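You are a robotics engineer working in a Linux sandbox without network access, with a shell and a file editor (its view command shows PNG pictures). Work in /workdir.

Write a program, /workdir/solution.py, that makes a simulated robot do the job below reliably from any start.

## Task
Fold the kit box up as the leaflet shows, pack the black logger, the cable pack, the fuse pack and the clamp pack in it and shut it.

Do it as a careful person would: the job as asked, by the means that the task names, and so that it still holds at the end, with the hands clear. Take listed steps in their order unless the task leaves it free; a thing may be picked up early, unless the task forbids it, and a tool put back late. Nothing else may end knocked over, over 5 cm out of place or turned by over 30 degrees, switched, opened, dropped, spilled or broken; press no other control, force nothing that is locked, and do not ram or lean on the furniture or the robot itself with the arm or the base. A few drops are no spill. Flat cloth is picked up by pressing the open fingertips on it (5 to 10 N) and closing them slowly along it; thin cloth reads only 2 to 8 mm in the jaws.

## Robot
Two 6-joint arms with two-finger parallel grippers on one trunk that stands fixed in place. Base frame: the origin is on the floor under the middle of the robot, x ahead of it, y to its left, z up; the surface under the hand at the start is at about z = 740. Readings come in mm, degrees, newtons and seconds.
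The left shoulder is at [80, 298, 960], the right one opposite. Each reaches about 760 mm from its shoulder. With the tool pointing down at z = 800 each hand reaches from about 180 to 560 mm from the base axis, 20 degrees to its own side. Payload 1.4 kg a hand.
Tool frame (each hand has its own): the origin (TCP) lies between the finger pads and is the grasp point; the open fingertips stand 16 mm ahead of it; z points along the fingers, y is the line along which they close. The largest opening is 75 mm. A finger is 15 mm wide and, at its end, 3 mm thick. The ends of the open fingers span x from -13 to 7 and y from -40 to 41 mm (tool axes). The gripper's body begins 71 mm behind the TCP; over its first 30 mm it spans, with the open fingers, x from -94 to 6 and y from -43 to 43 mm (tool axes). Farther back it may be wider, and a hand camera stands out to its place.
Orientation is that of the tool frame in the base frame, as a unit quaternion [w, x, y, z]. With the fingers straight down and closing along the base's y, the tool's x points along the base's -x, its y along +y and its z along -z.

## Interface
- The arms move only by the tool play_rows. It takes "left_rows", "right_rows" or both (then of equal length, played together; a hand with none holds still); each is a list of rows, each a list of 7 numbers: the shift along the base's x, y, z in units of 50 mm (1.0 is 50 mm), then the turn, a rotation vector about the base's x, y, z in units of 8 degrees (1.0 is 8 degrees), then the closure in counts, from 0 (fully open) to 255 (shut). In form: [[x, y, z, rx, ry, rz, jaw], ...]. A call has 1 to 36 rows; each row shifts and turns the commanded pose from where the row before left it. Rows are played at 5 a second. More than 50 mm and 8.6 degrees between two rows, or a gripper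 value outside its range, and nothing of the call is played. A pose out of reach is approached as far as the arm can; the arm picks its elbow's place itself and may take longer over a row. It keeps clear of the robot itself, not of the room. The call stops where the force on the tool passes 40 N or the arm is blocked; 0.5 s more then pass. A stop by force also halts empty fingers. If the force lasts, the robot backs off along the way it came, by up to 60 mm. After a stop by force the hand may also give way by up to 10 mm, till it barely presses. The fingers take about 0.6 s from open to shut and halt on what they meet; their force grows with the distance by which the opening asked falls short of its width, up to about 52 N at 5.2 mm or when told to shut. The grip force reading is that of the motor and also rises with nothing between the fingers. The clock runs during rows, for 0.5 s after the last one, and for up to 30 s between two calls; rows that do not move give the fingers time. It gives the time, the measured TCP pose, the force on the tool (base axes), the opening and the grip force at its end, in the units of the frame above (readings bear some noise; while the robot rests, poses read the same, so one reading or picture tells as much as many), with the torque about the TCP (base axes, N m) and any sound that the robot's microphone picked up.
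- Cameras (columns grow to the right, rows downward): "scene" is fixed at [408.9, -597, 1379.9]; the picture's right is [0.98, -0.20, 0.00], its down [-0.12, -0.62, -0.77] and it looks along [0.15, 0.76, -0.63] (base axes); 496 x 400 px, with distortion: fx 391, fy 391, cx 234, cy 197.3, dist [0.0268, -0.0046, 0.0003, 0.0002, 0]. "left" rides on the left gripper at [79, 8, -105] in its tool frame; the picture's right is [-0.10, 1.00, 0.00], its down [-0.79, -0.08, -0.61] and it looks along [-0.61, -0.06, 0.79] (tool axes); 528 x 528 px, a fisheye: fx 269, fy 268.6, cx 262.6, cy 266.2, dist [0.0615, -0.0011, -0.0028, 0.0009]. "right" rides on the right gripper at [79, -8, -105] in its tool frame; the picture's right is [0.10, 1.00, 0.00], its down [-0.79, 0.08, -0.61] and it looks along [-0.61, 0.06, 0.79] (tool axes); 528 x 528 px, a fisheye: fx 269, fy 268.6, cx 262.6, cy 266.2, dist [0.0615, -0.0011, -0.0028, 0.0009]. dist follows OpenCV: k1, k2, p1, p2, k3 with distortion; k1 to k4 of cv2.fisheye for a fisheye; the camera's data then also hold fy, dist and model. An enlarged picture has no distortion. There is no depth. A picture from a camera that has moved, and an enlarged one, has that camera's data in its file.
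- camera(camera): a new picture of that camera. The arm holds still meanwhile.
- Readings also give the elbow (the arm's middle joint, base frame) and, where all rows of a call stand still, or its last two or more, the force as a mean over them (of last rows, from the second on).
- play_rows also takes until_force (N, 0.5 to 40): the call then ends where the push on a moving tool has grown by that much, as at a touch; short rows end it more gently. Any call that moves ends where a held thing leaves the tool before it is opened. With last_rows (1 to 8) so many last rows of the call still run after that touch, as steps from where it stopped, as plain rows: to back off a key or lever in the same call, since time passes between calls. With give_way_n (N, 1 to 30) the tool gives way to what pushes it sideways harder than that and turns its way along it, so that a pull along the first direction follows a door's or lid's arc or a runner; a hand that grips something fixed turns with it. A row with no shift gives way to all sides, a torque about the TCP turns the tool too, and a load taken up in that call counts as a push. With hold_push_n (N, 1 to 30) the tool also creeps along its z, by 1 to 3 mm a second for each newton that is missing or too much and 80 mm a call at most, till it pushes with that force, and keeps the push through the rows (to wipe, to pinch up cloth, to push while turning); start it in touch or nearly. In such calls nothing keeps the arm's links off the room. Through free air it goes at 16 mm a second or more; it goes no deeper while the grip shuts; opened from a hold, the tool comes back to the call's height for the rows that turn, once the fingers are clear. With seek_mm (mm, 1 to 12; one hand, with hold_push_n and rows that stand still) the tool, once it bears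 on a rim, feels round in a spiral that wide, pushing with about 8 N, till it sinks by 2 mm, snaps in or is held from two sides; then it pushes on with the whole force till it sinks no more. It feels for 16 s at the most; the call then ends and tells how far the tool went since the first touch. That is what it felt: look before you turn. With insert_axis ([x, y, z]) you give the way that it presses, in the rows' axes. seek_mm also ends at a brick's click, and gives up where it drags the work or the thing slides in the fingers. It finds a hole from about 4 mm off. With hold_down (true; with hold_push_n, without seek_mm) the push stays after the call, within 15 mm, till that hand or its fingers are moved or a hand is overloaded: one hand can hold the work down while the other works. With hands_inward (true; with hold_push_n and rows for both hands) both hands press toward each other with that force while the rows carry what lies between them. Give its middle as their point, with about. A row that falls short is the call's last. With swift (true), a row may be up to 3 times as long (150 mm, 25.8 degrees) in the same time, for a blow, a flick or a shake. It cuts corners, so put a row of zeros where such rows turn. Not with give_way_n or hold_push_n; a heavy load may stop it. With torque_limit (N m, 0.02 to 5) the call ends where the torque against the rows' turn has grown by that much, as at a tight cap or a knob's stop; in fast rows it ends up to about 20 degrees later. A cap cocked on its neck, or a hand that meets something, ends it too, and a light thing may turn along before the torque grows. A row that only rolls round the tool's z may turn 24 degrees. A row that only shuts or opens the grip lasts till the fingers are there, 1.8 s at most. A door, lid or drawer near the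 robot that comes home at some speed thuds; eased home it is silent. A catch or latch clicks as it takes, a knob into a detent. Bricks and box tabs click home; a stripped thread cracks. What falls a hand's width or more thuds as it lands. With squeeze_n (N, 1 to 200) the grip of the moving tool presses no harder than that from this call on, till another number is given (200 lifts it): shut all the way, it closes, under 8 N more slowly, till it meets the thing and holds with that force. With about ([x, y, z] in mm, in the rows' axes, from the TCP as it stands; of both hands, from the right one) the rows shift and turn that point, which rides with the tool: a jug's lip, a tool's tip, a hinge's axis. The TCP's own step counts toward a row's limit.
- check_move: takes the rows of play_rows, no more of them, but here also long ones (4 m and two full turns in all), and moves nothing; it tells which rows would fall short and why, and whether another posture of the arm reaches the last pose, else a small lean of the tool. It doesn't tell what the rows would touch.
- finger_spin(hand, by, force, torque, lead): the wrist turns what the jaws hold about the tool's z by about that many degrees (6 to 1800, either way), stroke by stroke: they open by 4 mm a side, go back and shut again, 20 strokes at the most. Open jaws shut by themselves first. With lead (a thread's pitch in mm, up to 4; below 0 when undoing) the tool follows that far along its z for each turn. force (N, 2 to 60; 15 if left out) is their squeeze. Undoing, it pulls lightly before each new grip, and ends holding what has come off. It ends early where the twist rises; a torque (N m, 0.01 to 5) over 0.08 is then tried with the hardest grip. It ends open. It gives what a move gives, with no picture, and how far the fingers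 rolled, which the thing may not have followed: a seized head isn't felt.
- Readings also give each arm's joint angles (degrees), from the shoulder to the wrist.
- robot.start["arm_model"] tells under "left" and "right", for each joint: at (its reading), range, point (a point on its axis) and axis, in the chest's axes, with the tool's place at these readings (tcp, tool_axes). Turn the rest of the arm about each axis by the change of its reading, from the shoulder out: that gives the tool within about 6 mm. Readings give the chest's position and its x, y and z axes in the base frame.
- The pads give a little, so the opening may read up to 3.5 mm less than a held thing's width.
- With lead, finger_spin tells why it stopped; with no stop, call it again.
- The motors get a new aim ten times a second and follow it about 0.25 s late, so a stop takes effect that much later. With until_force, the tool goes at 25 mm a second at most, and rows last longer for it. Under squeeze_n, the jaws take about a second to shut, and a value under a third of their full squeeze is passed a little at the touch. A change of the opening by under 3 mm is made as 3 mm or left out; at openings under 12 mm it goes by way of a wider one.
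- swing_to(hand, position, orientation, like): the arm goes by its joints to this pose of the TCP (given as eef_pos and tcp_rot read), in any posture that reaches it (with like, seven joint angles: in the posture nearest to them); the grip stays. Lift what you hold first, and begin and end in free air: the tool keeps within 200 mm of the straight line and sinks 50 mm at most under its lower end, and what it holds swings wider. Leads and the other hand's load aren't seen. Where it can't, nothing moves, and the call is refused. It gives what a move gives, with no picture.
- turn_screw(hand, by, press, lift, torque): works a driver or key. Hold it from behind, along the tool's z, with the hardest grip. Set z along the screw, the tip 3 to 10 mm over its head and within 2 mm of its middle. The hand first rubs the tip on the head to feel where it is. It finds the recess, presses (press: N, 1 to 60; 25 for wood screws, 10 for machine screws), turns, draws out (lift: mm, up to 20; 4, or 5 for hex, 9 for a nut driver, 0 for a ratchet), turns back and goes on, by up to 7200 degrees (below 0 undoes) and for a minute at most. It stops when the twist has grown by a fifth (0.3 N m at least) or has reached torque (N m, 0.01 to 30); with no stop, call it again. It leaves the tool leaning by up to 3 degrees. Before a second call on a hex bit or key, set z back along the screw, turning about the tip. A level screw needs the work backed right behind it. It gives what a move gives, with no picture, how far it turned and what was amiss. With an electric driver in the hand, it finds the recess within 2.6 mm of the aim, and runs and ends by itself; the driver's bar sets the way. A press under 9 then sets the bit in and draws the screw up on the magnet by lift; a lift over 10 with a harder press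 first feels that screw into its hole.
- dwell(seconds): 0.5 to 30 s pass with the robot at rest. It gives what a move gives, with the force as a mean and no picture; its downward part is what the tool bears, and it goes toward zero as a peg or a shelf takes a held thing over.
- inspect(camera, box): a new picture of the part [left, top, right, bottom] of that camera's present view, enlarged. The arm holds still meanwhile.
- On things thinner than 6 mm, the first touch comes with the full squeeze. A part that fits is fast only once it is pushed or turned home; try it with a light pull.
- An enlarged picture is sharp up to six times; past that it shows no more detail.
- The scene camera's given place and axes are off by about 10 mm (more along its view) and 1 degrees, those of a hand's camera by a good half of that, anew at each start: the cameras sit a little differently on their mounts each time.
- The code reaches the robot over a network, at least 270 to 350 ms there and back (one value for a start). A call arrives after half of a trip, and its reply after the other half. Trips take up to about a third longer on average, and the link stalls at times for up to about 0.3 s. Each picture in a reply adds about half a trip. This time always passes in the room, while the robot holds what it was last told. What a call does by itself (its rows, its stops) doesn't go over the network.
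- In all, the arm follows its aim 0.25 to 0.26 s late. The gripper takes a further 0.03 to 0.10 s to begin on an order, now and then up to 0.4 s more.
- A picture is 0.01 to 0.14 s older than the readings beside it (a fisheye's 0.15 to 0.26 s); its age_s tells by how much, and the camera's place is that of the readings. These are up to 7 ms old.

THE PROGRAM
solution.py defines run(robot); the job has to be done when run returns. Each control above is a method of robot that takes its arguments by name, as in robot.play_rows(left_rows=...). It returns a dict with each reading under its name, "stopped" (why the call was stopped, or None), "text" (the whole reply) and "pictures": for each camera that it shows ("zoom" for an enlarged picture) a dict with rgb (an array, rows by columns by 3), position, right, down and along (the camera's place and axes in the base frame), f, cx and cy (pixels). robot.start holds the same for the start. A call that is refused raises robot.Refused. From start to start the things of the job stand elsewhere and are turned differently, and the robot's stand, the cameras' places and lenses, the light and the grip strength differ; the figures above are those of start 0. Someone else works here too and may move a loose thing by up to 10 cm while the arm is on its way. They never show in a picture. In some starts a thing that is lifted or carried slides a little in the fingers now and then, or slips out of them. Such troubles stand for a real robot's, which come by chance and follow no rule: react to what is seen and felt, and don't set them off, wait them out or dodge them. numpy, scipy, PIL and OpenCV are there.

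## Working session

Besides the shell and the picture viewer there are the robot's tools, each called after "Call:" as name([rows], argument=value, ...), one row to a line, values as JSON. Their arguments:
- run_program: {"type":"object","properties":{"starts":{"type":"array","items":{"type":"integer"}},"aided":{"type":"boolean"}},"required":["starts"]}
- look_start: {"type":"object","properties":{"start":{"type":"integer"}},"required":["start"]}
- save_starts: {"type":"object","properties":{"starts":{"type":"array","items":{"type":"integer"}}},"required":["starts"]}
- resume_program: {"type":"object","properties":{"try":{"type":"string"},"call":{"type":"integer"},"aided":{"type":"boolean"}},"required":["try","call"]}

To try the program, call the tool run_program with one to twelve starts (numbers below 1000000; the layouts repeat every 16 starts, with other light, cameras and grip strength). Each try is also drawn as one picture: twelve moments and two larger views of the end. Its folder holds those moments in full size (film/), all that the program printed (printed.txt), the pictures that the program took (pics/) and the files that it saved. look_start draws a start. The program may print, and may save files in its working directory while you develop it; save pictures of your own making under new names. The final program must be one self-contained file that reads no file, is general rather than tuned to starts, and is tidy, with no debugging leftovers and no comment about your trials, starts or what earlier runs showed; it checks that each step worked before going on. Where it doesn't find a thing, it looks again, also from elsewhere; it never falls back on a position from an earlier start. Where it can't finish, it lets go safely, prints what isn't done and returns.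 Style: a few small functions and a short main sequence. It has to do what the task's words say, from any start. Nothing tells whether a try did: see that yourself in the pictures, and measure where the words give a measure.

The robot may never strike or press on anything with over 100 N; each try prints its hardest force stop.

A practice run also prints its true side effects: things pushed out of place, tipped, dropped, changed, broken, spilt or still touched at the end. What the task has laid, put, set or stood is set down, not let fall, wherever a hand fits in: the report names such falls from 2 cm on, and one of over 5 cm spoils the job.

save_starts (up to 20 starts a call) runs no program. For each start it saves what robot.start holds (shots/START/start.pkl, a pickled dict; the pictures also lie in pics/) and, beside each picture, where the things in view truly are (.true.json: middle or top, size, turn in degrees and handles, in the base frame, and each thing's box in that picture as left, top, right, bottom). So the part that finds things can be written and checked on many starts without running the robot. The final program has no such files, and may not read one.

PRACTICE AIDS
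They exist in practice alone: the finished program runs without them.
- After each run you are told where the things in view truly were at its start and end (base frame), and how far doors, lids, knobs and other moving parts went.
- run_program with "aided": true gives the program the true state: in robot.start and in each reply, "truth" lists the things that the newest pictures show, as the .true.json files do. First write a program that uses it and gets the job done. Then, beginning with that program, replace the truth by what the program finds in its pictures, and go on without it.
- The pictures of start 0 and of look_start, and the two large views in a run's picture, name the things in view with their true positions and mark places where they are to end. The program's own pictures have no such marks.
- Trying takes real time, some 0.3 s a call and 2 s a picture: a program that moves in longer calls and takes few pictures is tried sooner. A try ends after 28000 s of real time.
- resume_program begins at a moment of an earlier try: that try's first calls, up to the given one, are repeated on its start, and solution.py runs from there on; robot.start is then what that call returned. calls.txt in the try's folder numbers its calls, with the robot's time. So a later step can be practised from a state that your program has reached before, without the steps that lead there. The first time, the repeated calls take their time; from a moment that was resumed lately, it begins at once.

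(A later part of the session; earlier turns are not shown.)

```bash
cd /workdir && cat act.py main.py
```

```text
# ---------------------------------------------------------------- handling

def strain(arm, poses):
    """How far a run of poses takes the arm beyond what it does with ease."""
    q, worst = arm.posture(poses[0])[0], 0
    for T in poses:
        q, miss = arm.solve(T, q)
        worst = max(worst, miss + max(0, q[2] - 152) + max(0, 50 - q[2]))
    return round(worst)


def easiest(arm, options, poses):
    """The first of the options whose poses the arm takes with most ease."""
    return min(options, key=lambda option: strain(arm, poses(option)))


def placed(box, point, along, camera_side, at=(0, 0, 0)):
    """Fingertip frame given in the box's axes."""
    return box.pose @ tool(vec(*point), vec(*along), vec(*camera_side), at)


def reaching(body, hand, point, lean):
    """Fingertip frame on a point, with the hand leaning toward its shoulder."""
    out = unit((point - body.arms[hand].points[0]) * [1, 1, 0])
    return tool(point, out * sin(lean) - Z * cos(lean), -out)


def way_to(body, hand, pose, jaw=None, height=110):
    """Stops that lead up, across and down to a pose."""
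    now = body.arms[hand].place()
    return [Stop(at_height(now, height)), Stop(at_height(pose, height), jaw, free=True), Stop(pose)]


def go(body, hand, pose, jaw=None, height=110):
    """Come down to a pose from above, and once more with the miss allowed for if it was large."""
    aim, stops = pose, way_to(body, hand, raised(pose, 16), jaw, height)
    for _ in range(2):
        body.move({hand: stops + [Stop(raised(aim, h)) for h in (8, 4, 1.5, 0)]}, step=40, turn=8)
        miss = gap(body.arms[hand].pose(), pose)[:3]
        if np.linalg.norm(miss) < 3.5:
            break
        aim = frame(miss.clip(-5, 5) * 0.8) @ aim
        stops = [Stop(raised(aim, 16))] * 2


def park(body, *hands, height=110):
    body.move({h: way_to(body, h, parked(h), OPEN, height) for h in hands}, step=45, turn=8)


def lift_off(body, *hands):
    poses = {h: body.arms[h].place() for h in hands}
    body.move({h: [Stop(T), Stop(raised(T, 60))] for h, T in poses.items()})


def let_go(body, hand, jaw=40):
    here = body.arms[hand].place()
    body.move({hand: [Stop(here)] * 3 + [Stop(here, jaw)] * 2 + [Stop(backed(here, 60))]})


def withdraw(body):
    """Let go with both hands and take them clear, with a step to their own side where they are hemmed in."""
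    busy = [h for h in ("right", "left") if np.linalg.norm(gap(body.arms[h].place(), parked(h))[:3]) > 30]
    for hand in busy:
        with suppress(Trouble):
            let_go(body, hand, min(OPEN, body.arms[hand].width + 30))
    for size, hand in product((0, 50, 80, 80), ("right", "left")):
        if hand in busy:
            with suppress(Trouble):
                body.move({hand: [Stop(frame(vec(0.3, side_of(hand), 0.1) * size) @ body.arms[hand].place())]})
                park(body, hand, height=250)
                busy.remove(hand)


@contextmanager
def recovering(body):
    """Give up a step that goes wrong, so that it can be tried again after a new look."""
    try:
        yield
    except Trouble:
        withdraw(body)


def check_grip(body, hand, least, what):
    if body.arms[hand].width < least:
        raise Trouble(f"the {what} is not in the jaws")


def look(body, box, ranges=None, y=0):
    """Update the box from two pictures taken over it, or from more if they aren't enough."""
    shots = []
    for dx, dy, enough in ((-10, 0, None), (55, 40, 0.955), (-60, 20, 0.945), (20, 70, 0.9)):
        spot = box.at(dx, min(y + dy, 120), 140)
        spot[0] = np.clip(spot[0], 270, 470)
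        view = tool(spot, box.way(sin(8), 0, -cos(8)), box.way(-1, 0, 0))
        body.move({"left": way_to(body, "left", view, OPEN)}, step=45, turn=8, rest=2)
        shots.append(body.picture("left"))
        if enough and track(body, box, shots, ranges or {}, enough):
            return
    raise Trouble("the box could not be made out")


def drag(body, box, goal):
    """Slide the blank to a new place under the fingertips of both hands."""
    def poses(hand, spot):
        points = np.array([apply(blend(box.pose, goal, t), (*spot, CARD + 1)) for t in shares])
        way = points[-1] - points[0]
        lag = np.outer(np.minimum(1, 3 * shares), way / (np.linalg.norm(way) + 5))
        return [Stop(reaching(body, hand, p + 8 * d, 15), push=5 * d - Z * 9) for p, d in zip(points, lag)]

    def cost(hand, stops):
        ends = [stops[0].pose, stops[-1].pose]
        return strain(body.arms[hand], ends) + sum(max(0, 275 - T[0, 3]) for T in ends)

    miss = gap(box.pose, goal)
    shares = np.linspace(0, 1, int((np.linalg.norm(miss[:2]) + 3 * abs(miss[5])) / 7) + 3)
    spots = {"left": ((-40, 112), (40, 112)), "right": ((-40, -215), (10, -215), (60, -215), (60, -270), (20, -112))}
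    ways = {h: min((poses(h, spot) for spot in spots[h]), key=lambda stops: cost(h, stops)) for h in HANDS}
    body.move({h: way_to(body, h, raised(ways[h][0].pose, 8), 0) for h in HANDS}, step=40, turn=8)
    body.move({h: [Stop(ways[h][0].pose), ways[h][0]] for h in HANDS}, step=4)
    body.move(ways, rest=2)
    lift_off(body, *HANDS)
    box.pose = goal


def press_down(body, box, hand):
    """Keep the blank still with a hand that leans away to its own side."""
    spot = (-20, 125 if hand == "left" else -285, CARD + 2)
    pose = placed(box, spot, (0.1, -sin(38) * side_of(hand), -cos(38)), -X)
    go(body, hand, raised(pose, 8), 0)
    body.move({hand: [Stop(pose, push=-Z * force) for force in (0, 2, 5, 8, 11)]}, step=4)


# ---------------------------------------------------------------- the job

def attempts(count, what):
    """Count the tries at a step, and give up the job after the last."""
    yield from range(count)
    raise Trouble(what)


def work_place(box, table, inset):
    """Where both arms can work on the blank, with its middle at least `inset` from the table's edge."""
    return on_table(max(385, table.edge + inset), np.clip(box.pose[1, 3], 75, 165))


def slide_blank(body, box, table, goal):
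    """Bring the blank to a place unless it lies near it."""
    for count in attempts(10, "the blank could not be moved"):
        miss = gap(box.pose, goal)
        if np.linalg.norm(miss[:2]) < 14 and abs(miss[5]) < 5:
            return
        if count == 0:
            clear_way(body, box, table, goal)
        with recovering(body):
            drag(body, box, goal)
            park(body, "right")
        look(body, box)


def fold_side(body, box, table, s):
    side, bends = ("side", s), 0
    for _ in attempts(12, "a side would not stand up"):
        if bends >= 2 and box.angles[side] > 74:
            return
        slide_blank(body, box, table, work_place(box, table, 122))
        with recovering(body):
            if box.angles[side] > 33:
                overbend_side(body, box, s, 152 + 3 * min(bends, 1))
                bends += 1
            elif box.angles[side] > 14:
                lever_side(body, box, s)
            elif box.angles["front ear", s] > 12:
                twist_side(body, box, s)
            else:
                lift_ear(body, box, s)
        look(body, box, {side: (0, 95), ("front ear", s): (-12, 40), ("back ear", s): (-12, 12)})


def lay_out(body, box, table):
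    goal = work_place(box, table, 122)
    clear_way(body, box, table, goal, 40)
    look(body, box)
    slide_blank(body, box, table, goal)


def fold_sides(body, box, table):
    for s in (NEAR, FAR):
        fold_side(body, box, table, s)


def fold_ears(body, box, table):
    """Turn the ears in, a pair at a time, and again if the blank gave way meanwhile."""
    for name in ("back ear", "front ear"):
        for _ in attempts(6, "an ear would not turn in"):
            ears = [(name, s) for s in (FAR, NEAR) if box.angles[name, s] < 77]
            if not ears:
                break
            slide_blank(body, box, table, work_place(box, table, 95))
            hand, other = sorted(HANDS, key=lambda h: ear_grip(body, box, h, ears[0])[0])
            park(body, hand)
            with recovering(body):
                press_down(body, box, other)
                for ear in ears:
                    turn_ear(body, box, hand, ear)
                park(body, hand)
                lift_off(body, other)
                park(body, other)
            before = box.pose
            look(body, box, {ear: (0, 95) for ear in ears})
            if abs(gap(before, box.pose)[5]) > 6:
                box.angles.update({ear: min(box.angles[ear], 72) for ear in ears})


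def close_front(body, box):
    """Raise the front wall and roll the inner wall in, while the right hand holds the box."""
    park(body, "left")
    held = hold_side(body, box)
    look(body, box, y=60)
    if box.angles["front"] < 22:
        raise_front(body, box, held)
        look(body, box, {"front": (0, 70)}, y=60)
    if box.angles["front"] < 22:
        raise Trouble("the front wall did not come up")
    body.move({"right": [Stop(held, push=-Z * 18)]})
    roll_front(body, box)
    squeeze_front(body, box)
    park(body, "left")
    let_go(body, "right")
    park(body, "right")


def fold_front(body, box, table):
    """Work on the front wall till its tabs are heard to click home."""
    body.clicks = 0
    for _ in attempts(7, "the front wall would not lock"):
        if box.angles["front"] < 10:
            slide_blank(body, box, table, work_place(box, table, 95))
        with recovering(body):
            if box.angles["front"] < 78:
                close_front(body, box)
            else:
                go(body, "left", holding(box).pose, 40)
                squeeze_front(body, box)
            look(body, box, y=30)
            press_front(body, box)
        if body.clicks:
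            box.angles.update(dict.fromkeys(("front", "top", "inner", ("side", NEAR), ("side", FAR)), 90))
            return look(body, box)
        look(body, box, {"front": (0, 92), "top": (0, 92), "inner": (0, 110)}, y=60)


def crease_lid(body, box, table):
    """Work through the lid's creases, each time on the first that is not yet bent enough."""
    pushed = False
    for count in attempts(12, "the lid would not fold"):
        angles, ranges = box.angles, {"back": (0, 60), "lid": (0, 70)}
        wings = [s for s in (FAR, NEAR) if angles["wing", s] < 65]
        if angles["back"] > 29 and not wings and angles["flap"] > 68:
            return
        with recovering(body):
            if count % 2:
                press_front(body, box)
            if pushed and angles["back"] < 9:
                free_back(body, box)
            take_hold(body, box)
            if angles["lid"] < 18 and angles["back"] < 10:
                raise_lid(body, box)
            elif angles["back"] < 29:
                carry(body, box, on_table(385, 90))
                pushed = True
                raise_back(body, box, 85 if angles["flap"] > 50 else 100)
            elif wings:
                ranges.update({("wing", s): (0, 92) for s in wings})
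                carry(body, box, on_table(385, 70, -20))
                for s in wings:
                    turn_wing(body, box, s)
            else:
                ranges["flap"] = (0, 92)
                carry(body, box, on_table(400, 90))
                turn_flap(body, box)
            release(body, box)
            park(body, "right", height=250)
        look(body, box, ranges, y=20)


def settle_box(body, box, table):
    """Bring the open box to where both hands can fill and shut it."""
    goal = on_table(380, 30, 10)
    for _ in attempts(5, "the box could not be moved"):
        miss = gap(box.pose, goal)
        if np.linalg.norm(miss[:2]) < 18 and abs(miss[5]) < 7:
            return park(body, "left")
        with recovering(body):
            take_hold(body, box)
            carry(body, box, goal)
            release(body, box)
        look(body, box, y=30)


def fill_box(body, box, table):
    with recovering(body):
        press_front(body, box)
    for name in SLOTS:
        settle_box(body, box, table)
        stow(body, box, table, name)
        look(body, box, y=30)


def shut_box(body, box, table):
    for _ in attempts(5, "the lid would not stay shut"):
        crease_lid(body, box, table)
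        settle_box(body, box, table)
        with recovering(body):
            lower_lid(body, box)
            tuck_flap(body, box)
            roll_lid_home(body, box)
        look(body, box, {"back": (0, 92), "lid": (0, 96), "flap": (60, 92)}, y=30)
        if box.angles["back"] + box.angles["lid"] > 173:
            return park(body, "left")


STAGES = {"laying the blank ready": lay_out, "folding the sides": fold_sides, "turning the ears in": fold_ears,
          "locking the front wall": fold_front, "folding the lid": crease_lid, "packing": fill_box,
          "shutting the box": shut_box}


def run(robot):
    body, to_do = Body(robot), list(STAGES)
    try:
        box, table = survey(body)
        for name, stage in STAGES.items():
            stage(body, box, table)
            to_do.remove(name)
    except (Trouble, robot.Refused) as why:
        withdraw(body)
        print(f"Stopped: {why}. Not done: {', '.join(to_do)}.")
```

```bash
cd /workdir && cat fold.py
```

```text
# ---------------------------------------------------------------- sides and ears

def swing(box, grip, crease, angles):
    """Frames of a grip that rides on a panel while its crease bends."""
    return [box.bent({crease: a}).frames()[crease] @ grip for a in angles]


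class SideCrease:
    """A side's crease as the left hand meets it. Angles count up from the flat side."""

    DEPTH = 49.4

    def __init__(self, box, s):
        self.origin, self.out, self.home = box.at(91.4 * s, 30, CARD), box.way(s, 0, 0), box.way(0, 1, 0)

    def way(self, angle):
        return self.out * cos(angle) + Z * sin(angle)

    def jaws(self, point, steep, lean, offset):
        """Jaws across the crease, the hand standing at the angle `steep`, their middle `offset` outward of a point."""
        return tool(self.origin + point + self.way(steep - 90) * offset,
                    -self.way(steep) * cos(lean) - self.home * sin(lean), self.home, (6, 0, 0))


def lift_ear(body, box, s):
    """Lift a front ear from the table: one finger stands on the card while the other takes the ear's end along."""
    foot = vec(111 * s, 77, CARD - 1)

    def pose(lean, angle, width=66):
        return box.pose @ turn_about(foot, X * angle) @ tool(foot, vec(sin(lean), 0, -cos(lean)), -X, (5, -width / 2, 0))

    lean = easiest(body.arms["left"], (0, 10, 20, 28), lambda a: [pose(a, t) for t in (-4, 20, 40, 58)])
    go(body, "left", raised(pose(lean, -4, OPEN), 10), OPEN)
    stops = [Stop(pose(lean, -4, w), w, -Z * 3) for w in (OPEN, OPEN, 70, 65, 65)]
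    body.move({"left": stops + [Stop(pose(lean, -4), push=-Z * force) for force in (8, 13, 16)]}, step=4)
    stops = [Stop(pose(lean, a), 0, -Z * 16) for a in np.r_[-4, -4, -4, -3:4, steps(5, 58, 4)]]
    body.move({"left": stops}, rest=2, squeeze_n=11)
    check_grip(body, "left", 45, "ear")
    body.move({"left": [Stop(pose(lean, 58, 70), 70)] * 2 + [Stop(backed(pose(lean, 58, 70), 40))]})
    box.angles["front ear", s] = 28


def twist_side(body, box, s):
    """Start a side by turning it at its lifted ear."""
    side = ("side", s)
    grips = [tool(vec(117 * s, 112, 4), vec(0, -sin(a), -cos(a)), Y, (6, 0, 0)) for a in (20, 30)]
    grip = easiest(body.arms["left"], grips, lambda g: swing(box, g, side, (0, 20, 40, 54)))
    start = box.frames()[side] @ grip
    go(body, "left", backed(start, 30), 66)
    body.move({"left": [Stop(start), Stop(start, push=-Z * 3)]}, step=10)
    body.move({"left": [Stop(start, 0, -Z * 3)]}, rest=4, squeeze_n=30)
    check_grip(body, "left", 30, "ear")
    body.move({"left": [Stop(T, push=-Z * 3) for T in swing(box, grip, side, steps(0, 54))]}, rest=2)
    back = swing(box, grip, side, steps(54, 25, 7))
    body.move({"left": [Stop(T) for T in back] + [Stop(back[-1], 66)] * 2 + [Stop(backed(back[-1], 50))]})
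    box.angles[side] = 24


def lever_side(body, box, s):
    """Take a started side nearly upright, with one finger in its crease and the other at its edge."""
    crease = SideCrease(box, s)

    def pose(lean, steep, width=46):
        return crease.jaws(-crease.out * 2.4, steep, lean, width / 2)

    lean, top = easiest(body.arms["left"], [(a, t) for t in (145, 135) for a in (10, 25, 35)],
                        lambda o: [pose(o[0], t) for t in (90, 120, o[1])])
    go(body, "left", raised(pose(lean, 90, 62), 8), 62)
    stops = [Stop(pose(lean, 90, 62), push=-Z * force) for force in (0, 6, 12)]
    stops += [Stop(pose(lean, a), 0, -Z * 12) for a in np.r_[90, 90, steps(90, top)]]
    body.move({"left": stops}, rest=2, squeeze_n=15)
    back = [Stop(raised(pose(lean, top - a), a / 10), push=-Z * force) for a, force in ((0, 6), (8, 2), (16, 0), (30, 0))]
    free = raised(pose(lean, top - 30, 66), 5)
    body.move({"left": back + [Stop(free, 66)] * 2 + [Stop(backed(free, 50))]})
    box.angles["side", s] = 42


def overbend_side(body, box, s, top):
    """Draw a side upright between the jaws, then bend it well past upright."""
    crease, start = SideCrease(box, s), min(box.angles["side", s], 65)
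    deep = min(crease.DEPTH * sin(start) - 6, 0.55 * crease.DEPTH)

    def stop(lean, angle, clear=0):
        steep = max(angle, 90)
        width = deep * sin(steep - angle) / cos(steep - angle) + CARD + 2 * clear
        edge = crease.way(angle) * crease.DEPTH + (crease.way(angle - 90) - Z) * CARD / 2
        pose = crease.jaws(edge - crease.way(steep) * deep, steep, lean, clear - width / 2)
        return Stop(pose, width if angle < 88 else 0, -Z * np.interp(angle, (start, 90, top), (0, 2, 8)))

    lean = easiest(body.arms["left"], (10, 20, 30), lambda a: [stop(a, t).pose for t in (start, 90, 115, 135)])
    ready = stop(lean, start, 16)
    go(body, "left", ready.pose, ready.jaw)
    body.move({"left": [stop(lean, a) for a in np.r_[start, steps(start, 90, 8)]]}, rest=2, squeeze_n=200)
    check_grip(body, "left", 1, "side")
    body.move({"left": [stop(lean, a) for a in steps(90, top)]}, rest=3)
    back = [stop(lean, a) for a in steps(top, 90, 7)]
    body.move({"left": back + [Stop(back[-1].pose, 36)] * 2 + [Stop(backed(back[-1].pose, 50))]})
    box.angles.update({("side", s): 84, ("front ear", s): 0, ("back ear", s): -8})


def ear_grip(body, box, hand, ear):
    """The easiest way to take an ear from above: its strain, the grip and the ear's angle to begin at."""
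    s, out = ear[1], PANELS[ear][1]
    upright, spot = box.bent({("side", s): 88}), X * s * 128 + out * 121 + Z * CARD / 2
    options = [(tool(spot, -X * s, out * c), max(a, box.angles[ear])) for a in (5, 20, 35) for c in (-1, 1)]
    return min(((strain(body.arms[hand], swing(upright, grip, ear, (first, 90, 125, 162))), grip, first)
                for grip, first in options), key=lambda option: option[0])


def turn_ear(body, box, hand, ear):
    """Take an ear by its faces and roll it in, well past square."""
    _, grip, first = ear_grip(body, box, hand, ear)
    upright = box.bent({("side", ear[1]): 88})
    poses = swing(upright, grip, ear, steps(first, 166, 7))
    start = poses[0].copy()
    start[:2, 3] = box.at(*grip[:3, 3], ear)[:2]
    go(body, hand, start, 44, box.headroom())
    stops = [Stop(blend(start, poses[0], t), 44 * (1 - t)) for t in (0.3, 0.6, 1, 1, 1)]
    body.move({hand: stops + [Stop(T) for T in poses]}, turn=8, rest=3, squeeze_n=200)
    check_grip(body, hand, 1, "ear")
    back = swing(upright, grip, ear, steps(166, 90, 7))
    body.move({hand: [Stop(T) for T in back] + [Stop(back[-1], 30)] * 2 + [Stop(raised(back[-1], 50))]}, turn=8, rest=0)
    box.angles[ear] = 86


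# ---------------------------------------------------------------- the front wall

def hold_side(body, box):
    """Keep the box still and its near side upright with the right hand."""
    def pose(angle):
        spot = box.bent({("side", NEAR): angle}).at(-118, -25, CARD / 2, ("side", NEAR)) * [1, 1, 0] + Z * (TABLE + 11)
        return tool(spot, box.way(0, sin(30), -cos(30)), box.way(0, -1, 0))

    go(body, "right", pose(box.angles["side", NEAR]), 40)
    body.move({"right": [Stop(pose(a), w) for a, w in ((82, 26), (88, 12), (91, 0))]}, rest=4, squeeze_n=200)
    check_grip(body, "right", 1, "side")
    box.angles["side", NEAR] = 90
    return pose(91)


def front_stop(box, y, z, tilt, width, finger, push=(0, 0)):
    """Jaws across the front wall with the tip of the inner (-1) or outer (1) finger at (y, z)."""
    return Stop(placed(box, (0, y, z), (0, -sin(tilt), -cos(tilt)), -X, (0, finger * width / 2, 0)), width, box.way(0, *push))


def raise_front(body, box, held):
    """Tip the box by its held side, slip a finger under its front edge and push the front wall up."""
    def stop(angle, radius, force=4):
        return front_stop(box, 86.5 + radius * cos(angle), 5 + radius * sin(angle), 35, 70, 1,
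                          (-force, force * cos(angle) / 4))

    def tip(angle, force=0):
        return Stop(turn_about(box.at(0, -341, 0), box.way(angle, 0, 0)) @ held, push=-Z * force)

    body.move({"right": [tip(a) for a in (0, 1, 2, 3, 3.6)]})
    go(body, "left", stop(0, 125).pose, 70)
    body.move({"left": [stop(0, r, 0) for r in (110, 100, 93, 88)]})
    body.move({"right": [tip(2), tip(1, 3.6), tip(0, 9), tip(0, 18)],
               "left": [stop(a, 88, f) for a, f in ((0, 1), (2, 2), (4, 3), (6, 4))]})
    body.move({"left": [stop(a, 88) for a in steps(8, 86, 6)]})
    body.move({"left": [stop(a, 90, 0) for a in (80, 65, 50)] + [Stop(raised(stop(35, 115).pose, 70))]})
    box.angles.update(front=42, top=2, inner=5)


def roll_front(body, box):
    """Roll the inner wall over the ears and down into the box, with the outer finger behind the front wall."""
    if box.angles["top"] + box.angles["inner"] < 30:
        lead = [(170, 62, 0, 0), (130, 70, 0, 0), (107, 84, 10, 20), (87, 90, 20, 50), (72, 87, 25, 68), (68, 85, 25, 68),
                (68, 85, 25, 68), (59, 75, 25, 62)]
    else:
        lead = [(125, 92, 45, 70), (45, 92, 45, 70), (49, 75, 37, 62)]
    down = [(54, 65, 25, 56), (53, 55, 25, 51), (54, 42, 18, 46), (57, 28, 9, 40), (60, 16, 0, 36), (60, 8, 0, 36)]
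    go(body, "left", front_stop(box, *lead[0], -1).pose, lead[0][3], 130)
    stops = [front_stop(box, *p, -1, (-3, 0)) for p in lead[1:]] + [front_stop(box, *p, -1, (0, -5)) for p in down]
    body.move({"left": stops + [front_stop(box, 66, 8, 0, 36, -1, (0, -2))]}, step=6, turn=4)
    body.grip("left", 24, 16, 0)
    if not 6 < body.arms["left"].width < 12:
        box.angles.update(front=51, top=53, inner=53)
        raise Trouble("the inner wall did not roll in")
    box.angles.update({"front": 90, "top": 75, "inner": 105, ("side", FAR): 89})


def squeeze_front(body, box):
    """Squeeze the double wall higher up and rock it inward, so that its tabs start in their slots."""
    def stop(lean, force, width=0):
        return Stop(placed(box, (0, 83, 19), (0, sin(lean), -cos(lean)), -X), width, -Z * force)

    body.move({"left": [Stop(body.arms["left"].place(), 24)] * 2 + [stop(0, 0, 24)] * 3})
    body.move({"left": [stop(0, 1)] * 7 + [stop(0, 8), stop(4, 8), stop(8, 8)]}, rest=2, squeeze_n=25)
    body.move({"left": [stop(3, 1)]})
    let_go(body, "left")


def bear_on_front(body, box, lean, force):
    pose = placed(box, (0, 82 + lean / 10, 53), (0, -sin(lean), -cos(lean)), Y, (lean / 5, 0, 0))
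    go(body, "left", raised(pose, 10), 70)
    body.move({"left": [Stop(pose, push=-Z * f) for f in np.linspace(0, force, 5)]}, step=4, rest=3)


def press_front(body, box):
    """Press the tabs home from above."""
    bear_on_front(body, box, 0, 26)
    lift_off(body, "left")


# ---------------------------------------------------------------- the lid

def holding(box, force=0, tilt=0):
    """The left hand on the double front wall, with the box's back end tipped up by `tilt`."""
    return Stop(placed(tipped(box, tilt), (0, 83, 20), -Z, -X), push=-Z * force)


def tipped(box, angle):
    return Box(turn_about(box.at(0, 88, 0), box.way(-angle, 0, 0)) @ box.pose, box.angles)


def take_hold(body, box):
    go(body, "left", holding(box).pose, 44)
    body.move({"left": [Stop(holding(box).pose, 0)]}, rest=6, squeeze_n=30)
    check_grip(body, "left", 6, "double wall")


def carry(body, box, goal):
    """Slide the held box to a new place."""
    body.move({"left": [holding(box), holding(Box(goal)), holding(Box(goal), 10)]}, step=12, turn=4, rest=2)
    box.pose = goal


def release(body, box):
    here = holding(box)
    body.move({"left": [here] * 3 + [Stop(here.pose, 44)] * 2 + [Stop(raised(here.pose, 70))]})


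def by_flap(box, back, lid, flap=0, lean=15):
    grip = tool(vec(0, -320, CARD / 2), vec(sin(lean), cos(lean), 0), -X)
    return Stop(box.bent({"back": back, "lid": lid, "flap": flap}).frames()["flap"] @ grip)


def raise_lid(body, box):
    """Tip the box so that the lid stands clear of the table, take its flap and swing it up."""
    body.move({"left": [holding(box, tilt=a) for a in steps(0, 22, 3)]})
    start = by_flap(tipped(box, 22), -3, box.angles["lid"]).pose
    body.move({"right": way_to(body, "right", backed(start, 50), 70) + [Stop(start)]}, step=40, turn=8)
    body.move({"right": [Stop(start, 0)]}, rest=4, squeeze_n=200)
    check_grip(body, "right", 1, "flap")
    goal = on_table(385, min(90, box.pose[1, 3]))
    way = [(Box(blend(box.pose, goal, t)), 22 - 22 * t, 35 * t) for t in np.linspace(0, 1, 11)]
    box.pose = goal
    body.move({"left": [holding(moved, tilt=tilt) for moved, tilt, _ in way] + [holding(box, 12)],
               "right": [by_flap(tipped(moved, tilt), 0, lid) for moved, tilt, lid in way]})
    body.move({"right": [by_flap(box, 0, a) for a in np.r_[steps(35, 108, 7), steps(108, 55, 10)]]})
    let_go(body, "right", 60)
    box.angles["lid"] = 45


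def raise_back(body, box, top):
    """Tip the box, lay the fingers under its back wall and push that upright by its top corner."""
    def stop(tilt, angle, force=0):
        wall = tipped(box, tilt).bent({"back": angle})
        steep = np.interp(tilt + angle, (16, 100), (27, 92))
        along = box.way(sin(15), cos(15) * cos(steep), -cos(15) * sin(steep))
        pose = tool(wall.at(0, -136, -10, "back"), along, box.way(-1, 0, 0), (0, 0, -24))
        return Stop(pose, 0, wall.way(0, 0, force, "back"))

    start, angles = stop(16, -10).pose, np.linspace(0, top, 15)
    body.move({"right": way_to(body, "right", backed(start, 270), 0, 230)}, step=45, turn=8)
    body.move({"left": [holding(box, tilt=a) for a in steps(0, 16, 3)]})
    body.move({"right": [Stop(backed(start, d)) for d in (60, 30, 10, 0)]})
    for part in np.split(angles, 3):
        tilts = np.interp(part, (10, 55), (16, 0))
        stops = [stop(t, a, min(6, 2 + a / 3)) for t, a in zip(tilts, part)]
        against = [Stop(holding(box, tilt=t).pose, push=-s.push * [0.5, 0.5, 0] - Z * 4) for t, s in zip(tilts, stops)]
        body.move({"right": stops, "left": against}, rest=2)
    body.move({"right": [stop(0, a) for a in steps(top - 15, 30, 15)] + [Stop(backed(stop(0, 30).pose, 130))],
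               "left": [holding(box, 12)]})
    park(body, "right")
    box.angles.update(back=0.45 * top, lid=45)


def free_back(body, box):
    """Turn the back ears in again: one that stands out keeps the back wall down."""
    bear_on_front(body, box, 30, 14)
    for s in (FAR, NEAR):
        turn_ear(body, box, "right", ("back ear", s))
    park(body, "right", height=250)
    lift_off(body, "left")


def turn_wing(body, box, s):
    """Take a wing by its faces from the flap's end and roll it in, well past square."""
    wing, grip = ("wing", s), tool(vec(119 * s, -268, CARD / 2), Y, -X * s)

    def pose(angle, lid=78 - box.angles["back"]):
        return box.bent({"lid": lid, wing: angle}).frames()[wing] @ grip

    first = max(0, box.angles[wing])
    start, end = pose(first, box.angles["lid"]), pose(88)
    body.move({"right": way_to(body, "right", backed(start, 80), OPEN, 270) + [Stop(backed(start, d)) for d in (30, 8, 3, 0)]},
              step=40, turn=8)
    body.move({"right": [Stop(start, 0)]}, rest=4, squeeze_n=200)
    check_grip(body, "right", 1, "wing")
    body.move({"right": [Stop(pose(a)) for a in steps(first + 10, 166, 7)]}, turn=8, rest=3)
    stops = [Stop(pose(a)) for a in steps(166, 100, 7)] + [Stop(end)] + [Stop(end, 24)] * 2
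    body.move({"right": stops + [Stop(backed(end, 85)), Stop(raised(backed(end, 85), 20))]}, turn=8, rest=0)
    box.angles.update({"lid": 40, wing: 87})


def turn_flap(body, box):
    """Take the flap by its faces and bend it well past square while lowering the lid."""
    first = [box.angles[c] for c in ("back", "lid", "flap")]
    start = by_flap(box, *first).pose
    body.move({"right": way_to(body, "right", backed(start, 60), OPEN, 290) + [Stop(start)]}, step=40, turn=8)
    body.move({"right": [Stop(start, 0)]}, rest=4, squeeze_n=200)
    check_grip(body, "right", 1, "flap")
    body.move({"right": [by_flap(box, *a) for a in np.linspace(first, (8, 2, 149), 20)]}, rest=2)
    stops = [by_flap(box, *a) for a in np.linspace((8, 2, 149), (10, 35, 80), 8)]
    body.move({"right": stops + [Stop(stops[-1].pose, OPEN)] * 2 + [Stop(raised(backed(stops[-1].pose, 40), 60))]})
    box.angles.update(back=15, lid=35, flap=82)


def flank(box, back, steep, forward=0, down=0):
    """The shut right fingers with their side on the back wall's top corner."""
    lean = np.interp(steep, (139, 151), (21, 31))
    along = box.way(sin(lean), cos(lean) * cos(steep), -cos(lean) * sin(steep))
    corner = box.bent({"back": back}).at(0, -136.5, 0, "back")
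    return Stop(tool(corner, along, box.way(-1, 0, 0), (0, 10, -26)), 0, box.way(0, forward, -down))


def at_front(box, y, z, force=0):
    """The shut left fingers, pointing at the box from the front."""
    lean = np.interp(z, (36, 60), (58, 70))
    return Stop(placed(box, (15, y, z), (0.15, -sin(lean), -cos(lean)), -X), 0, box.way(0, -force, 0))


def lower_lid(body, box):
    """Push the back wall upright against the left hand, then roll over its corner to bring the lid down."""
    back = box.angles["back"]
    go(body, "left", at_front(box, 96, 36).pose, 0)
    start = at_height(flank(box, back - 8, 36).pose, 7)
    body.move({"right": way_to(body, "right", backed(start, 140), 0, 200) + [Stop(backed(start, d)) for d in (30, 10, 0)]},
              step=40, turn=8)
    path = [flank(box, b, np.interp(b, (back - 8, 90), (36, 80)), np.interp(b, (back, back + 25), (0, 5)))
            for b in steps(back, 92, 6)]
    path += [flank(box, 92, s, 5, np.interp(s, (90, 130), (0, 7))) for s in steps(85, 129)]
    body.move({"right": path, "left": [at_front(box, 90, 36, 3)]}, rest=2)


def tuck_flap(body, box):
    """Guide the flap in behind the front wall with the left hand while the lid comes down."""
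    body.move({"left": [at_front(box, y, z) for y, z in ((104, 45), (106, 80), (90, 82), (78, 80), (68, 78))]}, step=8, rest=2)
    body.move({"right": [flank(box, 92, s, 3, 7) for s in np.linspace(129, 137, 6)],
               "left": [at_front(box, y, z) for y, z in np.linspace((68, 78), (72, 58), 6)]}, rest=2)
    body.move({"left": [at_front(box, 110, 70), at_front(box, 190, 90)], "right": [flank(box, 92, 138, 0, 8)]})


def roll_lid_home(body, box):
    for steep in (143, 147, 151):
        body.move({"right": [flank(box, 92, steep, 0, 14)]}, rest=2)
    stops = [flank(box, 92, steep, 0, down) for steep, down in ((150, 8), (147, 3), (144, 1), (140, 0), (135, 0), (128, 0))]
    body.move({"right": stops + [Stop(raised(stops[-1].pose, 60))]})
    park(body, "right", height=200)
    box.angles.update(back=88, lid=93, flap=86)
```

```bash
cd /workdir && cat pack.py table.py cal.py
```

```text
# ---------------------------------------------------------------- moving packs

SLOTS = {"fuse pack": (46, -36), "clamp pack": (42, 28), "cable pack": (-37, -36), "black logger": (-40, 28)}


def hand_for(pose):
    return "left" if pose[1, 3] > 0 else "right"


def safe_height(box, start, end):
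    """How high a hand with a pack has to go between two frames to clear the box."""
    rims = box.rims().reshape(-1, 3)
    way = np.linspace(start[:2, 3], end[:2, 3], 20)
    near = np.linalg.norm(rims[:, None, :2] - way, axis=2).min(1) < 62
    return rims[near, 2].max(initial=TABLE + 20) - TABLE + 30


def fly(body, box, hand, pose, jaw=None):
    """Take an empty hand to a pose high above the table."""
    height = max(110, safe_height(box, body.arms[hand].place(), pose) + 10)
    body.move({hand: way_to(body, hand, pose, jaw, height)}, step=45, turn=8, rest=2)


def sight(body, box, name, near, hand):
    """Look at a place from close by. Gives the frame of the pack if it lies there."""
    out = (near[:3, 3] - body.arms[hand].points[0]) * [1, 1, 0]
    radius = np.linalg.norm(out)
    spot = near[:3, 3] + unit(out) * max(0, 290 - radius)
    view = backed(reaching(body, hand, spot, np.interp(radius, (380, 620), (5, 34))), 115)
    fly(body, box, hand, at_height(view, safe_height(box, view, view)), OPEN)
    pose, quality = fit_pack(body, name, body.picture(hand), near)
    return pose if quality > 0.5 else None


def overview(body, box, x, y, lean):
    shots = []
    for hand in HANDS:
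        fly(body, box, hand, reaching(body, hand, vec(x, y * side_of(hand), TABLE + 240), lean), OPEN)
        shots.append(body.picture(hand))
    return shots


def find_pack(body, box, table, name, hand=None):
    """Look for a pack where it last was, then from other places over the whole table."""
    spots, shots = [table.packs[name]], []
    for view in ((300, 270, 10), (380, 190, 20), (330, 330, 25), None):
        for spot in spots:
            eye = hand or hand_for(spot)
            pose = sight(body, box, name, spot, eye)
            if pose is not None:
                table.packs[name] = pose
                return eye
            fly(body, box, eye, parked(eye))
        if view:
            shots += overview(body, box, *view)
            spots, hand = table.spots(body, name, shots) + [box.pose @ frame(Z * CARD)], None
    raise Trouble(f"the {name} was not found")


def obstacles(box, table, name):
    """Points on the standing parts of the box and on the other packs."""
    rims = box.rims().reshape(-1, 3)
    tops = [corners(other, pose)[4:] for other, pose in table.packs.items() if other != name]
    return np.vstack([rims[rims[:, 2] > TABLE + 10]] + [np.linspace(top, np.roll(top, 1, 0), 6).reshape(-1, 3) for top in tops])


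def touched(pose, jaw, points):
    """How many of the points lie within the hand."""
    x, y, depth = (apply(inverse(pose), points) * [1, 1, -1]).T
    across = abs(y) < np.minimum(jaw / 2 + 4 + 0.25 * depth, 50)
    return int(((depth > -3) & across & (x > np.maximum(-8 - depth, -98)) & (x < np.where(depth > 112, 104, 9))).sum())


class Grasp:
    """One way to take a pack: across its width or length, with the hand leaning back by `tilt`."""

    def __init__(self, name, turn, tilt, spare):
        self.name, self.width = name, SIZES[name][1 if turn % 180 == 0 else 0]
        self.jaw = min(OPEN, self.width + spare)
        self.grip = frame(R=rot(Z * turn)) @ tool(vec(10 * sin(tilt) - 4, 0, 5), vec(sin(tilt), 0, -cos(tilt)), -X)

    def cost(self, arm, start, goal, points):
        ends = start @ self.grip, goal @ self.grip
        hits = touched(ends[0], self.jaw, points) + touched(ends[1], self.width + 12, points)
        cramped = max(0, 150 - np.linalg.norm(((ends[0] @ arm.mount)[:3, 3] - arm.points[0])[:2]))
        return 3 * hits + cramped // 2 + strain(arm, [blend(*ends, t) for t in (0, 0.33, 0.66, 1)])


def best_grasp(body, box, table, name, hand, goals, turns, tilts):
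    """The grasp and the goal that suit the arm and keep the hand clear, and what they still cost."""
    points, best = obstacles(box, table, name), (np.inf,)
    for goal, spare, tilt, turn in product(goals, (26, 12), tilts, turns):
        grasp = Grasp(name, turn, tilt, spare)
        for end in (goal, goal @ frame(R=rot(Z * 180))):
            if (end @ grasp.grip)[0, 0] < 0.5:
                best = min(best, (grasp.cost(body.arms[hand], table.packs[name], end, points), grasp, end), key=lambda b: b[0])
        if best[0] == 0:
            break
    return best


def pick_up(body, box, hand, grasp, pose):
    grip = pose @ grasp.grip
    fly(body, box, hand, raised(grip, 70), OPEN)
    seen, quality = fit_pack(body, grasp.name, body.picture(hand), pose)
    miss = gap(pose, seen)
    if quality < 0.45 or np.linalg.norm(miss[:2]) > 20:
        raise Trouble(f"the {grasp.name} has moved")
    grip = frame(miss[:3]) @ grip
    body.move({hand: [Stop(raised(grip, 45), grasp.jaw)] + [Stop(raised(grip, h)) for h in (25, 14, 7, 3, 0)]})
    body.move({hand: [Stop(grip, 0)]}, rest=6, squeeze_n=25)
    if abs(body.arms[hand].width - grasp.width + 1) > 5:
        raise Trouble(f"the {grasp.name} is not in the jaws")


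def set_down(body, hand, grasp, goal):
    grip = goal @ grasp.grip
    body.move({hand: [Stop(raised(grip, h)) for h in (50, 35, 22, 12, 6, 2, 0)] + [Stop(grip, push=-Z * 3)]}, step=20, rest=2)
    body.move({hand: [Stop(grip), Stop(grip, grasp.width + 12), Stop(grip), Stop(raised(grip, 25)), Stop(raised(grip, 75))]})


def carry_pack(body, box, hand, grasp, goal):
    """Take the held pack over its goal, no higher than is needed."""
    here, there = body.arms[hand].place(), goal @ grasp.grip
    height = safe_height(box, here, there)
    body.move({hand: [Stop(at_height(here, height)), Stop(at_height(there, height))]}, step=22, turn=5)
    check_grip(body, hand, grasp.width - 8, grasp.name)


def move_pack(body, box, table, hand, grasp, goal):
    """Take a pack to its goal. If that goes wrong with the pack still held, it is put back."""
    start = table.packs[grasp.name]
    pick_up(body, box, hand, grasp, start)
    try:
        carry_pack(body, box, hand, grasp, goal)
        set_down(body, hand, grasp, goal)
    except Trouble:
        if abs(body.arms[hand].width - grasp.width) < 6:
            carry_pack(body, box, hand, grasp, start)
            set_down(body, hand, grasp, start)
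        raise
    table.packs[grasp.name] = goal


def free_places(body, table, name, hand, busy):
    """Places in easy reach, near a pack, where it would lie clear of the busy part of the table."""
    others = [cover(corners(other, pose)) for other, pose in table.packs.items() if other != name]
    taken = busy | ~table.free | cv2.dilate(np.max(others, 0), block(50, 50))
    radius = distances(body.arms[hand].points[0])
    cost = distances(table.packs[name][:, 3]) + 2 * np.maximum(0, abs(YS) - 340)
    places = []
    for yaw, size in ((0, SIZES[name][:2] + (16, 30)), (90, SIZES[name][1::-1] + (30, 16))):
        usable = (cv2.dilate(taken, block(*size)) == 0) & (radius > 240) & (radius < 450)
        if usable.any():
            i, j = np.unravel_index(np.where(usable, cost, np.inf).argmin(), cost.shape)
            places.append(on_table(XS[i], YS[j], yaw))
    return places


def set_aside(body, box, table, name, hand, busy):
    """Move a pack to a free place. Where it lies too far out, it is taken with the hand leaning."""
    places = free_places(body, table, name, hand, busy)
    turns = (0, 180, 90, 270) if SIZES[name][0] < 63 else (0, 180)
    best = best_grasp(body, box, table, name, hand, places, turns, (12, 0, 24, 36))
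    if best[0] > 40:
        raise Trouble(f"the {name} cannot be moved")
    move_pack(body, box, table, hand, *best[1:])


def clear_way(body, box, table, goal, doubt=0):
    """Move the packs aside that lie where the blank is to slide, or where the hands work on it."""
    parts = [Box(blend(box.pose, goal, t)).rims() for t in np.linspace(0, 1, 12)]
    busy = cover(*[panel for rims in parts for panel in np.split(rims, CUTS)],
                 apply(goal, [(-25, 0, 0), (-25, 220, 0), (45, 220, 0), (45, 0, 0)]))

    def in_way(name, margin):
        return (busy & cv2.dilate(cover(corners(name, table.packs[name])), block(2 * margin, 2 * margin))).any()

    for name in SIZES:
        if in_way(name, doubt):
            for _ in range(4):
                hand = find_pack(body, box, table, name)
                if not in_way(name, 8):
                    break
                with recovering(body):
                    set_aside(body, box, table, name, hand, cv2.dilate(busy, block(30, 30)))
                park(body, hand)
            park(body, hand)


def slot_of(box, name):
    return box.pose @ frame((*SLOTS[name], CARD))


def lies_in_slot(box, table, name):
    """Whether a pack lies near its slot, and clear of where the wings and the flap come down."""
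    pose = table.packs[name]
    x, y, _ = apply(inverse(box.pose), corners(name, pose)).T
    return np.linalg.norm(gap(slot_of(box, name), pose)[:2]) < 15 and abs(x).max() < 82 and abs(y).max() < 69


def stow(body, box, table, name):
    """Put a pack in its slot, by way of a nearer place if need be, and see that it lies there."""
    hand = None
    for _ in range(7):
        hand = find_pack(body, box, table, name, hand)
        if lies_in_slot(box, table, name):
            return fly(body, box, hand, parked(hand))
        with recovering(body):
            cost, *plan = best_grasp(body, box, table, name, hand, [slot_of(box, name)], (0, 180), (12, 0, 24))
            if cost < 15 or abs(apply(inverse(box.pose), table.packs[name][:3, 3])[:2]).max() < 90:
                move_pack(body, box, table, hand, *plan)
            else:
                set_aside(body, box, table, name, hand, cv2.dilate(cover(box.rims()), block(110, 110)))
            continue
        hand = None
        look(body, box)
        park(body, "left")
    raise Trouble(f"the {name} could not be put in the box")


# ---------------------------------------------------------------- the table and the packs

CELL = 3
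XS, YS = np.arange(90, 760, CELL), np.arange(-520, 640, CELL)
SIZES = {"fuse pack": vec(50, 35, 17), "clamp pack": vec(60, 40, 18),
         "cable pack": vec(75, 45, 18), "black logger": vec(70, 40, 18)}
CORNERS = np.array([(x, y, z) for z in (0, 1) for x, y in ((-0.5, -0.5), (0.5, -0.5), (0.5, 0.5), (-0.5, 0.5))])


def block(length, width):
    return np.ones((int(length / CELL) | 1, int(width / CELL) | 1), "u1")


def cover(*shapes):
    """The cells of the table's map that lie under these sets of points."""
    mask = np.zeros((len(XS), len(YS)), "u1")
    for points in shapes:
        cells = (np.reshape(points, (-1, 3))[:, 1::-1] - [YS[0], XS[0]]) / CELL
        cv2.fillConvexPoly(mask, cv2.convexHull(np.round(cells).astype("i4")), 1)
    return mask


def distances(point):
    return np.hypot(XS[:, None] - point[0], YS - point[1])


def closed(image, size):
    return cv2.morphologyEx(image, cv2.MORPH_CLOSE, np.ones((size | 1,) * 2, "u1"))


def colour_shares(rgb):
    return rgb / (rgb.sum(-1, keepdims=True) + 0.1)


def tint(name, rgb, cell):
    """How surely each cell of a top view has this pack's colour, from 0 to 1."""
    shade, shares = rgb.max(-1) / (closed(rgb.max(-1), 36 // cell) + 0.01), colour_shares(rgb)
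    red, green, blue = np.moveaxis(shares, -1, 0)
    grey = 0.1 - np.ptp(shares, axis=-1)
    margin = {"fuse pack": np.minimum(green - blue - 0.165, red - green + 0.05),
              "clamp pack": np.minimum(green - red - 0.08, green - blue - 0.02),
              "cable pack": np.minimum(blue - red - 0.12, blue - green - 0.04),
              "black logger": np.minimum(0.15 - shade / 4, grey), "grey": grey}[name]
    return closed(np.clip(0.5 + margin / 0.08, 0, 1), 8 // cell)


class Table:
    """A map of the table: its near edge, what else lies on it, and where the packs were last seen."""

    def __init__(self, body, shots):
        views = [top_view(body, shot, XS, YS) for shot in shots]
        stack = np.ma.array([rgb for rgb, _ in views], mask=[np.dstack([~seen] * 3) for _, seen in views])
        rgb = np.ma.median(stack, 0).filled(0).astype("f4")
        light = np.ma.array(rgb.mean(2), mask=(card_votes(rgb) > 0) | (abs(YS - 60) > 350))
        profile = np.ma.median(light, 1).filled(1)
        self.edge = XS[3 + np.argmax((profile[6:] - profile[:-6]) * (XS[3:-3] < 420))]
        coloured = (rgb[..., 2] > 1.25 * rgb[..., 0]) | (rgb.max(2) < 0.3)
        large = cv2.morphologyEx(cv2.dilate(coloured.astype("u1"), block(9, 9)), cv2.MORPH_OPEN, block(105, 105))
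        reach = np.min([distances(arm.points[0]) for arm in body.arms.values()], 0)
        self.free = (cv2.dilate(large, block(15, 15)) == 0) & (XS > self.edge + 3)[:, None] & (reach < 680)
        self.packs = {name: self.spots(body, name, shots)[0] for name in SIZES}

    def spots(self, body, name, shots):
        """Rough places where a pack may lie: the patches of its colour and size, the likeliest first."""
        views = [top_view(body, shot, XS, YS, 9) for shot in shots]
        colour = sum(tint(name, rgb, CELL) * seen for rgb, seen in views) / (sum(seen for _, seen in views) + 0.01)
        colour = (colour * self.free).astype("f4")
        score = cv2.GaussianBlur(colour, (0, 0), 18 / CELL) - 1.5 * cv2.GaussianBlur(colour, (0, 0), 50 / CELL)
        peaks = np.argwhere((score == cv2.dilate(score, block(120, 120))) & (score >= 0.6 * score.max()))
        return [frame((XS[i], YS[j], TABLE)) for i, j in sorted(peaks, key=lambda peak: -score[tuple(peak)])[:3]]


def corners(name, pose):
    return apply(pose, CORNERS * SIZES[name])


def fit_pack(body, name, shot, near, reach=45):
    """Frame of the pack that lies near this one, and how well the picture bears it out (1 at best).

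    The logger shows by its dark rim on the table, but by its grey top against card."""
    span, top = np.arange(-reach - 60, reach + 61), near[2, 3] + SIZES[name][2]
    rgb, seen = top_view(body, shot, near[0, 3] + span, near[1, 3] + span, top - TABLE)
    coloured = np.mean(np.ptp(colour_shares(rgb[reach:-reach, reach:-reach]), axis=-1) > 0.13) > 0.38
    cue = "grey" if name == "black logger" and coloured else name
    votes, eye = ((2 * tint(cue, rgb, 1) - 1) * seen).astype("f4"), body.eye(shot)[:3, 3]

    def template(pose):
        def drawn(points):
            points = eye + (points - eye) * (top - eye[2]) / (points[:, 2:] - eye[2]) - pose[:3, 3]
            outline = cv2.convexHull(np.round((points[:, 1::-1] + 60) * 8).astype("i4"))
            return cv2.fillConvexPoly(np.zeros((121, 121), "f4"), outline, 1, shift=3)

        shape = drawn(corners(name, pose)[4 * (cue == "grey"):])
        label = drawn(apply(pose, CORNERS[4:] * (SIZES[name] - [7, 7, 0]))) * (cue == "black logger")
        return 2 * shape - cv2.dilate(shape, np.ones((11, 11), "u1")) - label

    def match(pose):
        shape = template(pose)
        score = cv2.matchTemplate(votes, shape, cv2.TM_CCORR)
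        i, j = np.unravel_index(score.argmax(), score.shape)
        return score[i, j], score[i, j] / abs(shape).sum(), frame(near[:3, 3] + (i - reach, j - reach, 0), pose[:3, :3])

    pose = near
    for turns in (range(-90, 90, 6), range(-6, 7)):
        _, quality, pose = max((match(pose @ frame(R=rot(Z * a))) for a in turns), key=lambda m: m[0])
    return pose, quality
# ---------------------------------------------------------------- calibration

FINGERTIPS = np.array([[6.5, -39.6, 0], [6.5, 39.6, 0]])


def brightest(shots):
    """Each pixel at its brightest. Only the gripper stays dark."""
    return np.max([balanced(s).mean(2) for s in shots], 0)


def fingertips(shots, mount):
    """Pixels of the two open fingertips."""
    gray, found = brightest(shots), []
    for x0, y0 in project(shots[0], apply(inverse(mount), FINGERTIPS)).astype(int) - 35:
        part = gray[y0:y0 + 85, x0:x0 + 70]
        level = (np.percentile(part[-12:], 10) + np.median(part[:30])) / 2
        dark = cv2.resize(part, None, fx=4, fy=4, interpolation=cv2.INTER_CUBIC) < level
        labels = cv2.connectedComponents(dark.astype("u1"))[1]
        rows, columns = np.nonzero(labels == np.bincount(labels[-1][labels[-1] > 0]).argmax())
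        found.append([x0 + (columns[rows < rows.min() + 8].mean() + 0.5) / 4 - 0.5, y0 + rows.min() / 4 - 0.5])
    return np.array(found)


def whitening(seen, spread):
    """Weights for the miss of a camera's frame, from the spread of the blank's fit and the arm's own scatter."""
    J = np.stack([gap(np.eye(4), inverse(seen) @ nudge(0.01 * e) @ seen) for e in np.eye(6)], 1) / 0.01
    return np.linalg.cholesky(np.linalg.inv(J @ spread @ J.T + np.diag([1.0] * 3 + [0.2 ** 2] * 3))).T


def calibrate(body, shots, blank):
    """Fit joint offsets, camera mounts and the blank's place to pictures of the blank."""
    arms = [body.arms[h] for h in HANDS]
    tips = [fingertips([s for s in shots if s["hand"] == a.name], a.mount) for a in arms]
    lens = [next(s for s in shots if s["hand"] == a.name) for a in arms]
    views = [s for s in shots if s["count"] > 60]
    whiten = [whitening(s["seen"], s["spread"]) for s in views]
    prior = np.r_[np.tile([1, 2, 2, 3, 3, 3, 6, 6, 6, 0.6, 0.6, 0.6], 2), 1e3, 1e3, 1, 1e3]

    def place(x):
        return blank @ nudge(np.r_[x[24:27], 0, 0, x[27]])

    def misses(x):
        mounts = [a.mount @ nudge(x[12 * i + 6:]) for i, a in enumerate(arms)]
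        out = [x / prior]
        for i in (0, 1):
            out.append((project(lens[i], apply(inverse(mounts[i]), FINGERTIPS)) - tips[i]).ravel() / 0.4)
        for shot, W in zip(views, whiten):
            i = HANDS.index(shot["hand"])
            eye = arms[i].forward(shot["q"] + x[12 * i:12 * i + 6]) @ mounts[i]
            out.append(W @ gap(np.eye(4), inverse(place(x) @ shot["seen"]) @ eye))
        return np.concatenate(out)

    x = minimise(misses, np.zeros(28))
    for i, arm in enumerate(arms):
        arm.offsets, arm.mount = x[12 * i:12 * i + 6], arm.mount @ nudge(x[12 * i + 6:])
    return place(x)


def side_of(hand):
    return 1 if hand == "left" else -1


def parked(hand):
    return tool(vec(290, 270 * side_of(hand), 950), -Z, -X)


def tour(body, hand):
    """Pictures from postures that turn each of the arm's joints both ways."""
    s, shots = side_of(hand), []
    for x, y, height, forward, sideways, roll in (
            (330, 130, 130, 0, 0, 75), (400, 20, 110, 25, 15, 20), (480, 100, 130, 30, -20, -50),
            (460, 200, 100, 5, 20, 40), (330, 210, 150, -10, -20, -70), (360, 60, 90, 15, -25, -20),
            (380, 280, 170, 15, 10, 0)):
        place = vec(x, y * s, TABLE + height)
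        d = place - body.arms[hand].points[0]
        R = rot(Z * np.degrees(np.arctan2(d[1], d[0]))) @ rot((sideways * s, -forward, 0)) @ rot(Z * roll * s) @ DOWN
        body.move({hand: [Stop(frame(place, R), free=True)]}, step=45, turn=8, rest=2)
        shots.append(body.picture(hand))
    body.move({hand: [Stop(parked(hand), free=True)]}, step=45, turn=8, rest=2)
    return shots + [body.picture(hand)]


def survey(body):
    """Look at the table from many sides, find the blank and the packs, and calibrate both arms on the blank."""
    shots = [dict(body.robot.start["pictures"][h], hand=h, q=body.arms[h].q) for h in HANDS]
    for hand in HANDS:
        body.resync(hand)
    body.move({h: [Stop(parked(h), OPEN)] for h in HANDS})
    for hand in HANDS:
        shots += tour(body, hand)
        gripper = brightest([s for s in shots if s["hand"] == hand]) < 0.42
        body.arms[hand].blind = cv2.dilate(gripper.astype("u1"), np.ones((9, 9), "u1"))
    box = find_blank(body, shots)
    for shot in shots:
        eye = body.eye(shot)
        found, shot["count"], _, shot["spread"] = fit_edges([(shot, eye)], box, (), [30] * 3 + [6] * 3, (30, 18, 10, 5, 3))
        shot["seen"] = inverse(found.pose) @ eye
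    if sum(shot["count"] > 60 for shot in shots) < 8:
        raise Trouble("the flat box was not found")
    box.pose = calibrate(body, shots, box.pose)
    return box, Table(body, shots)
```

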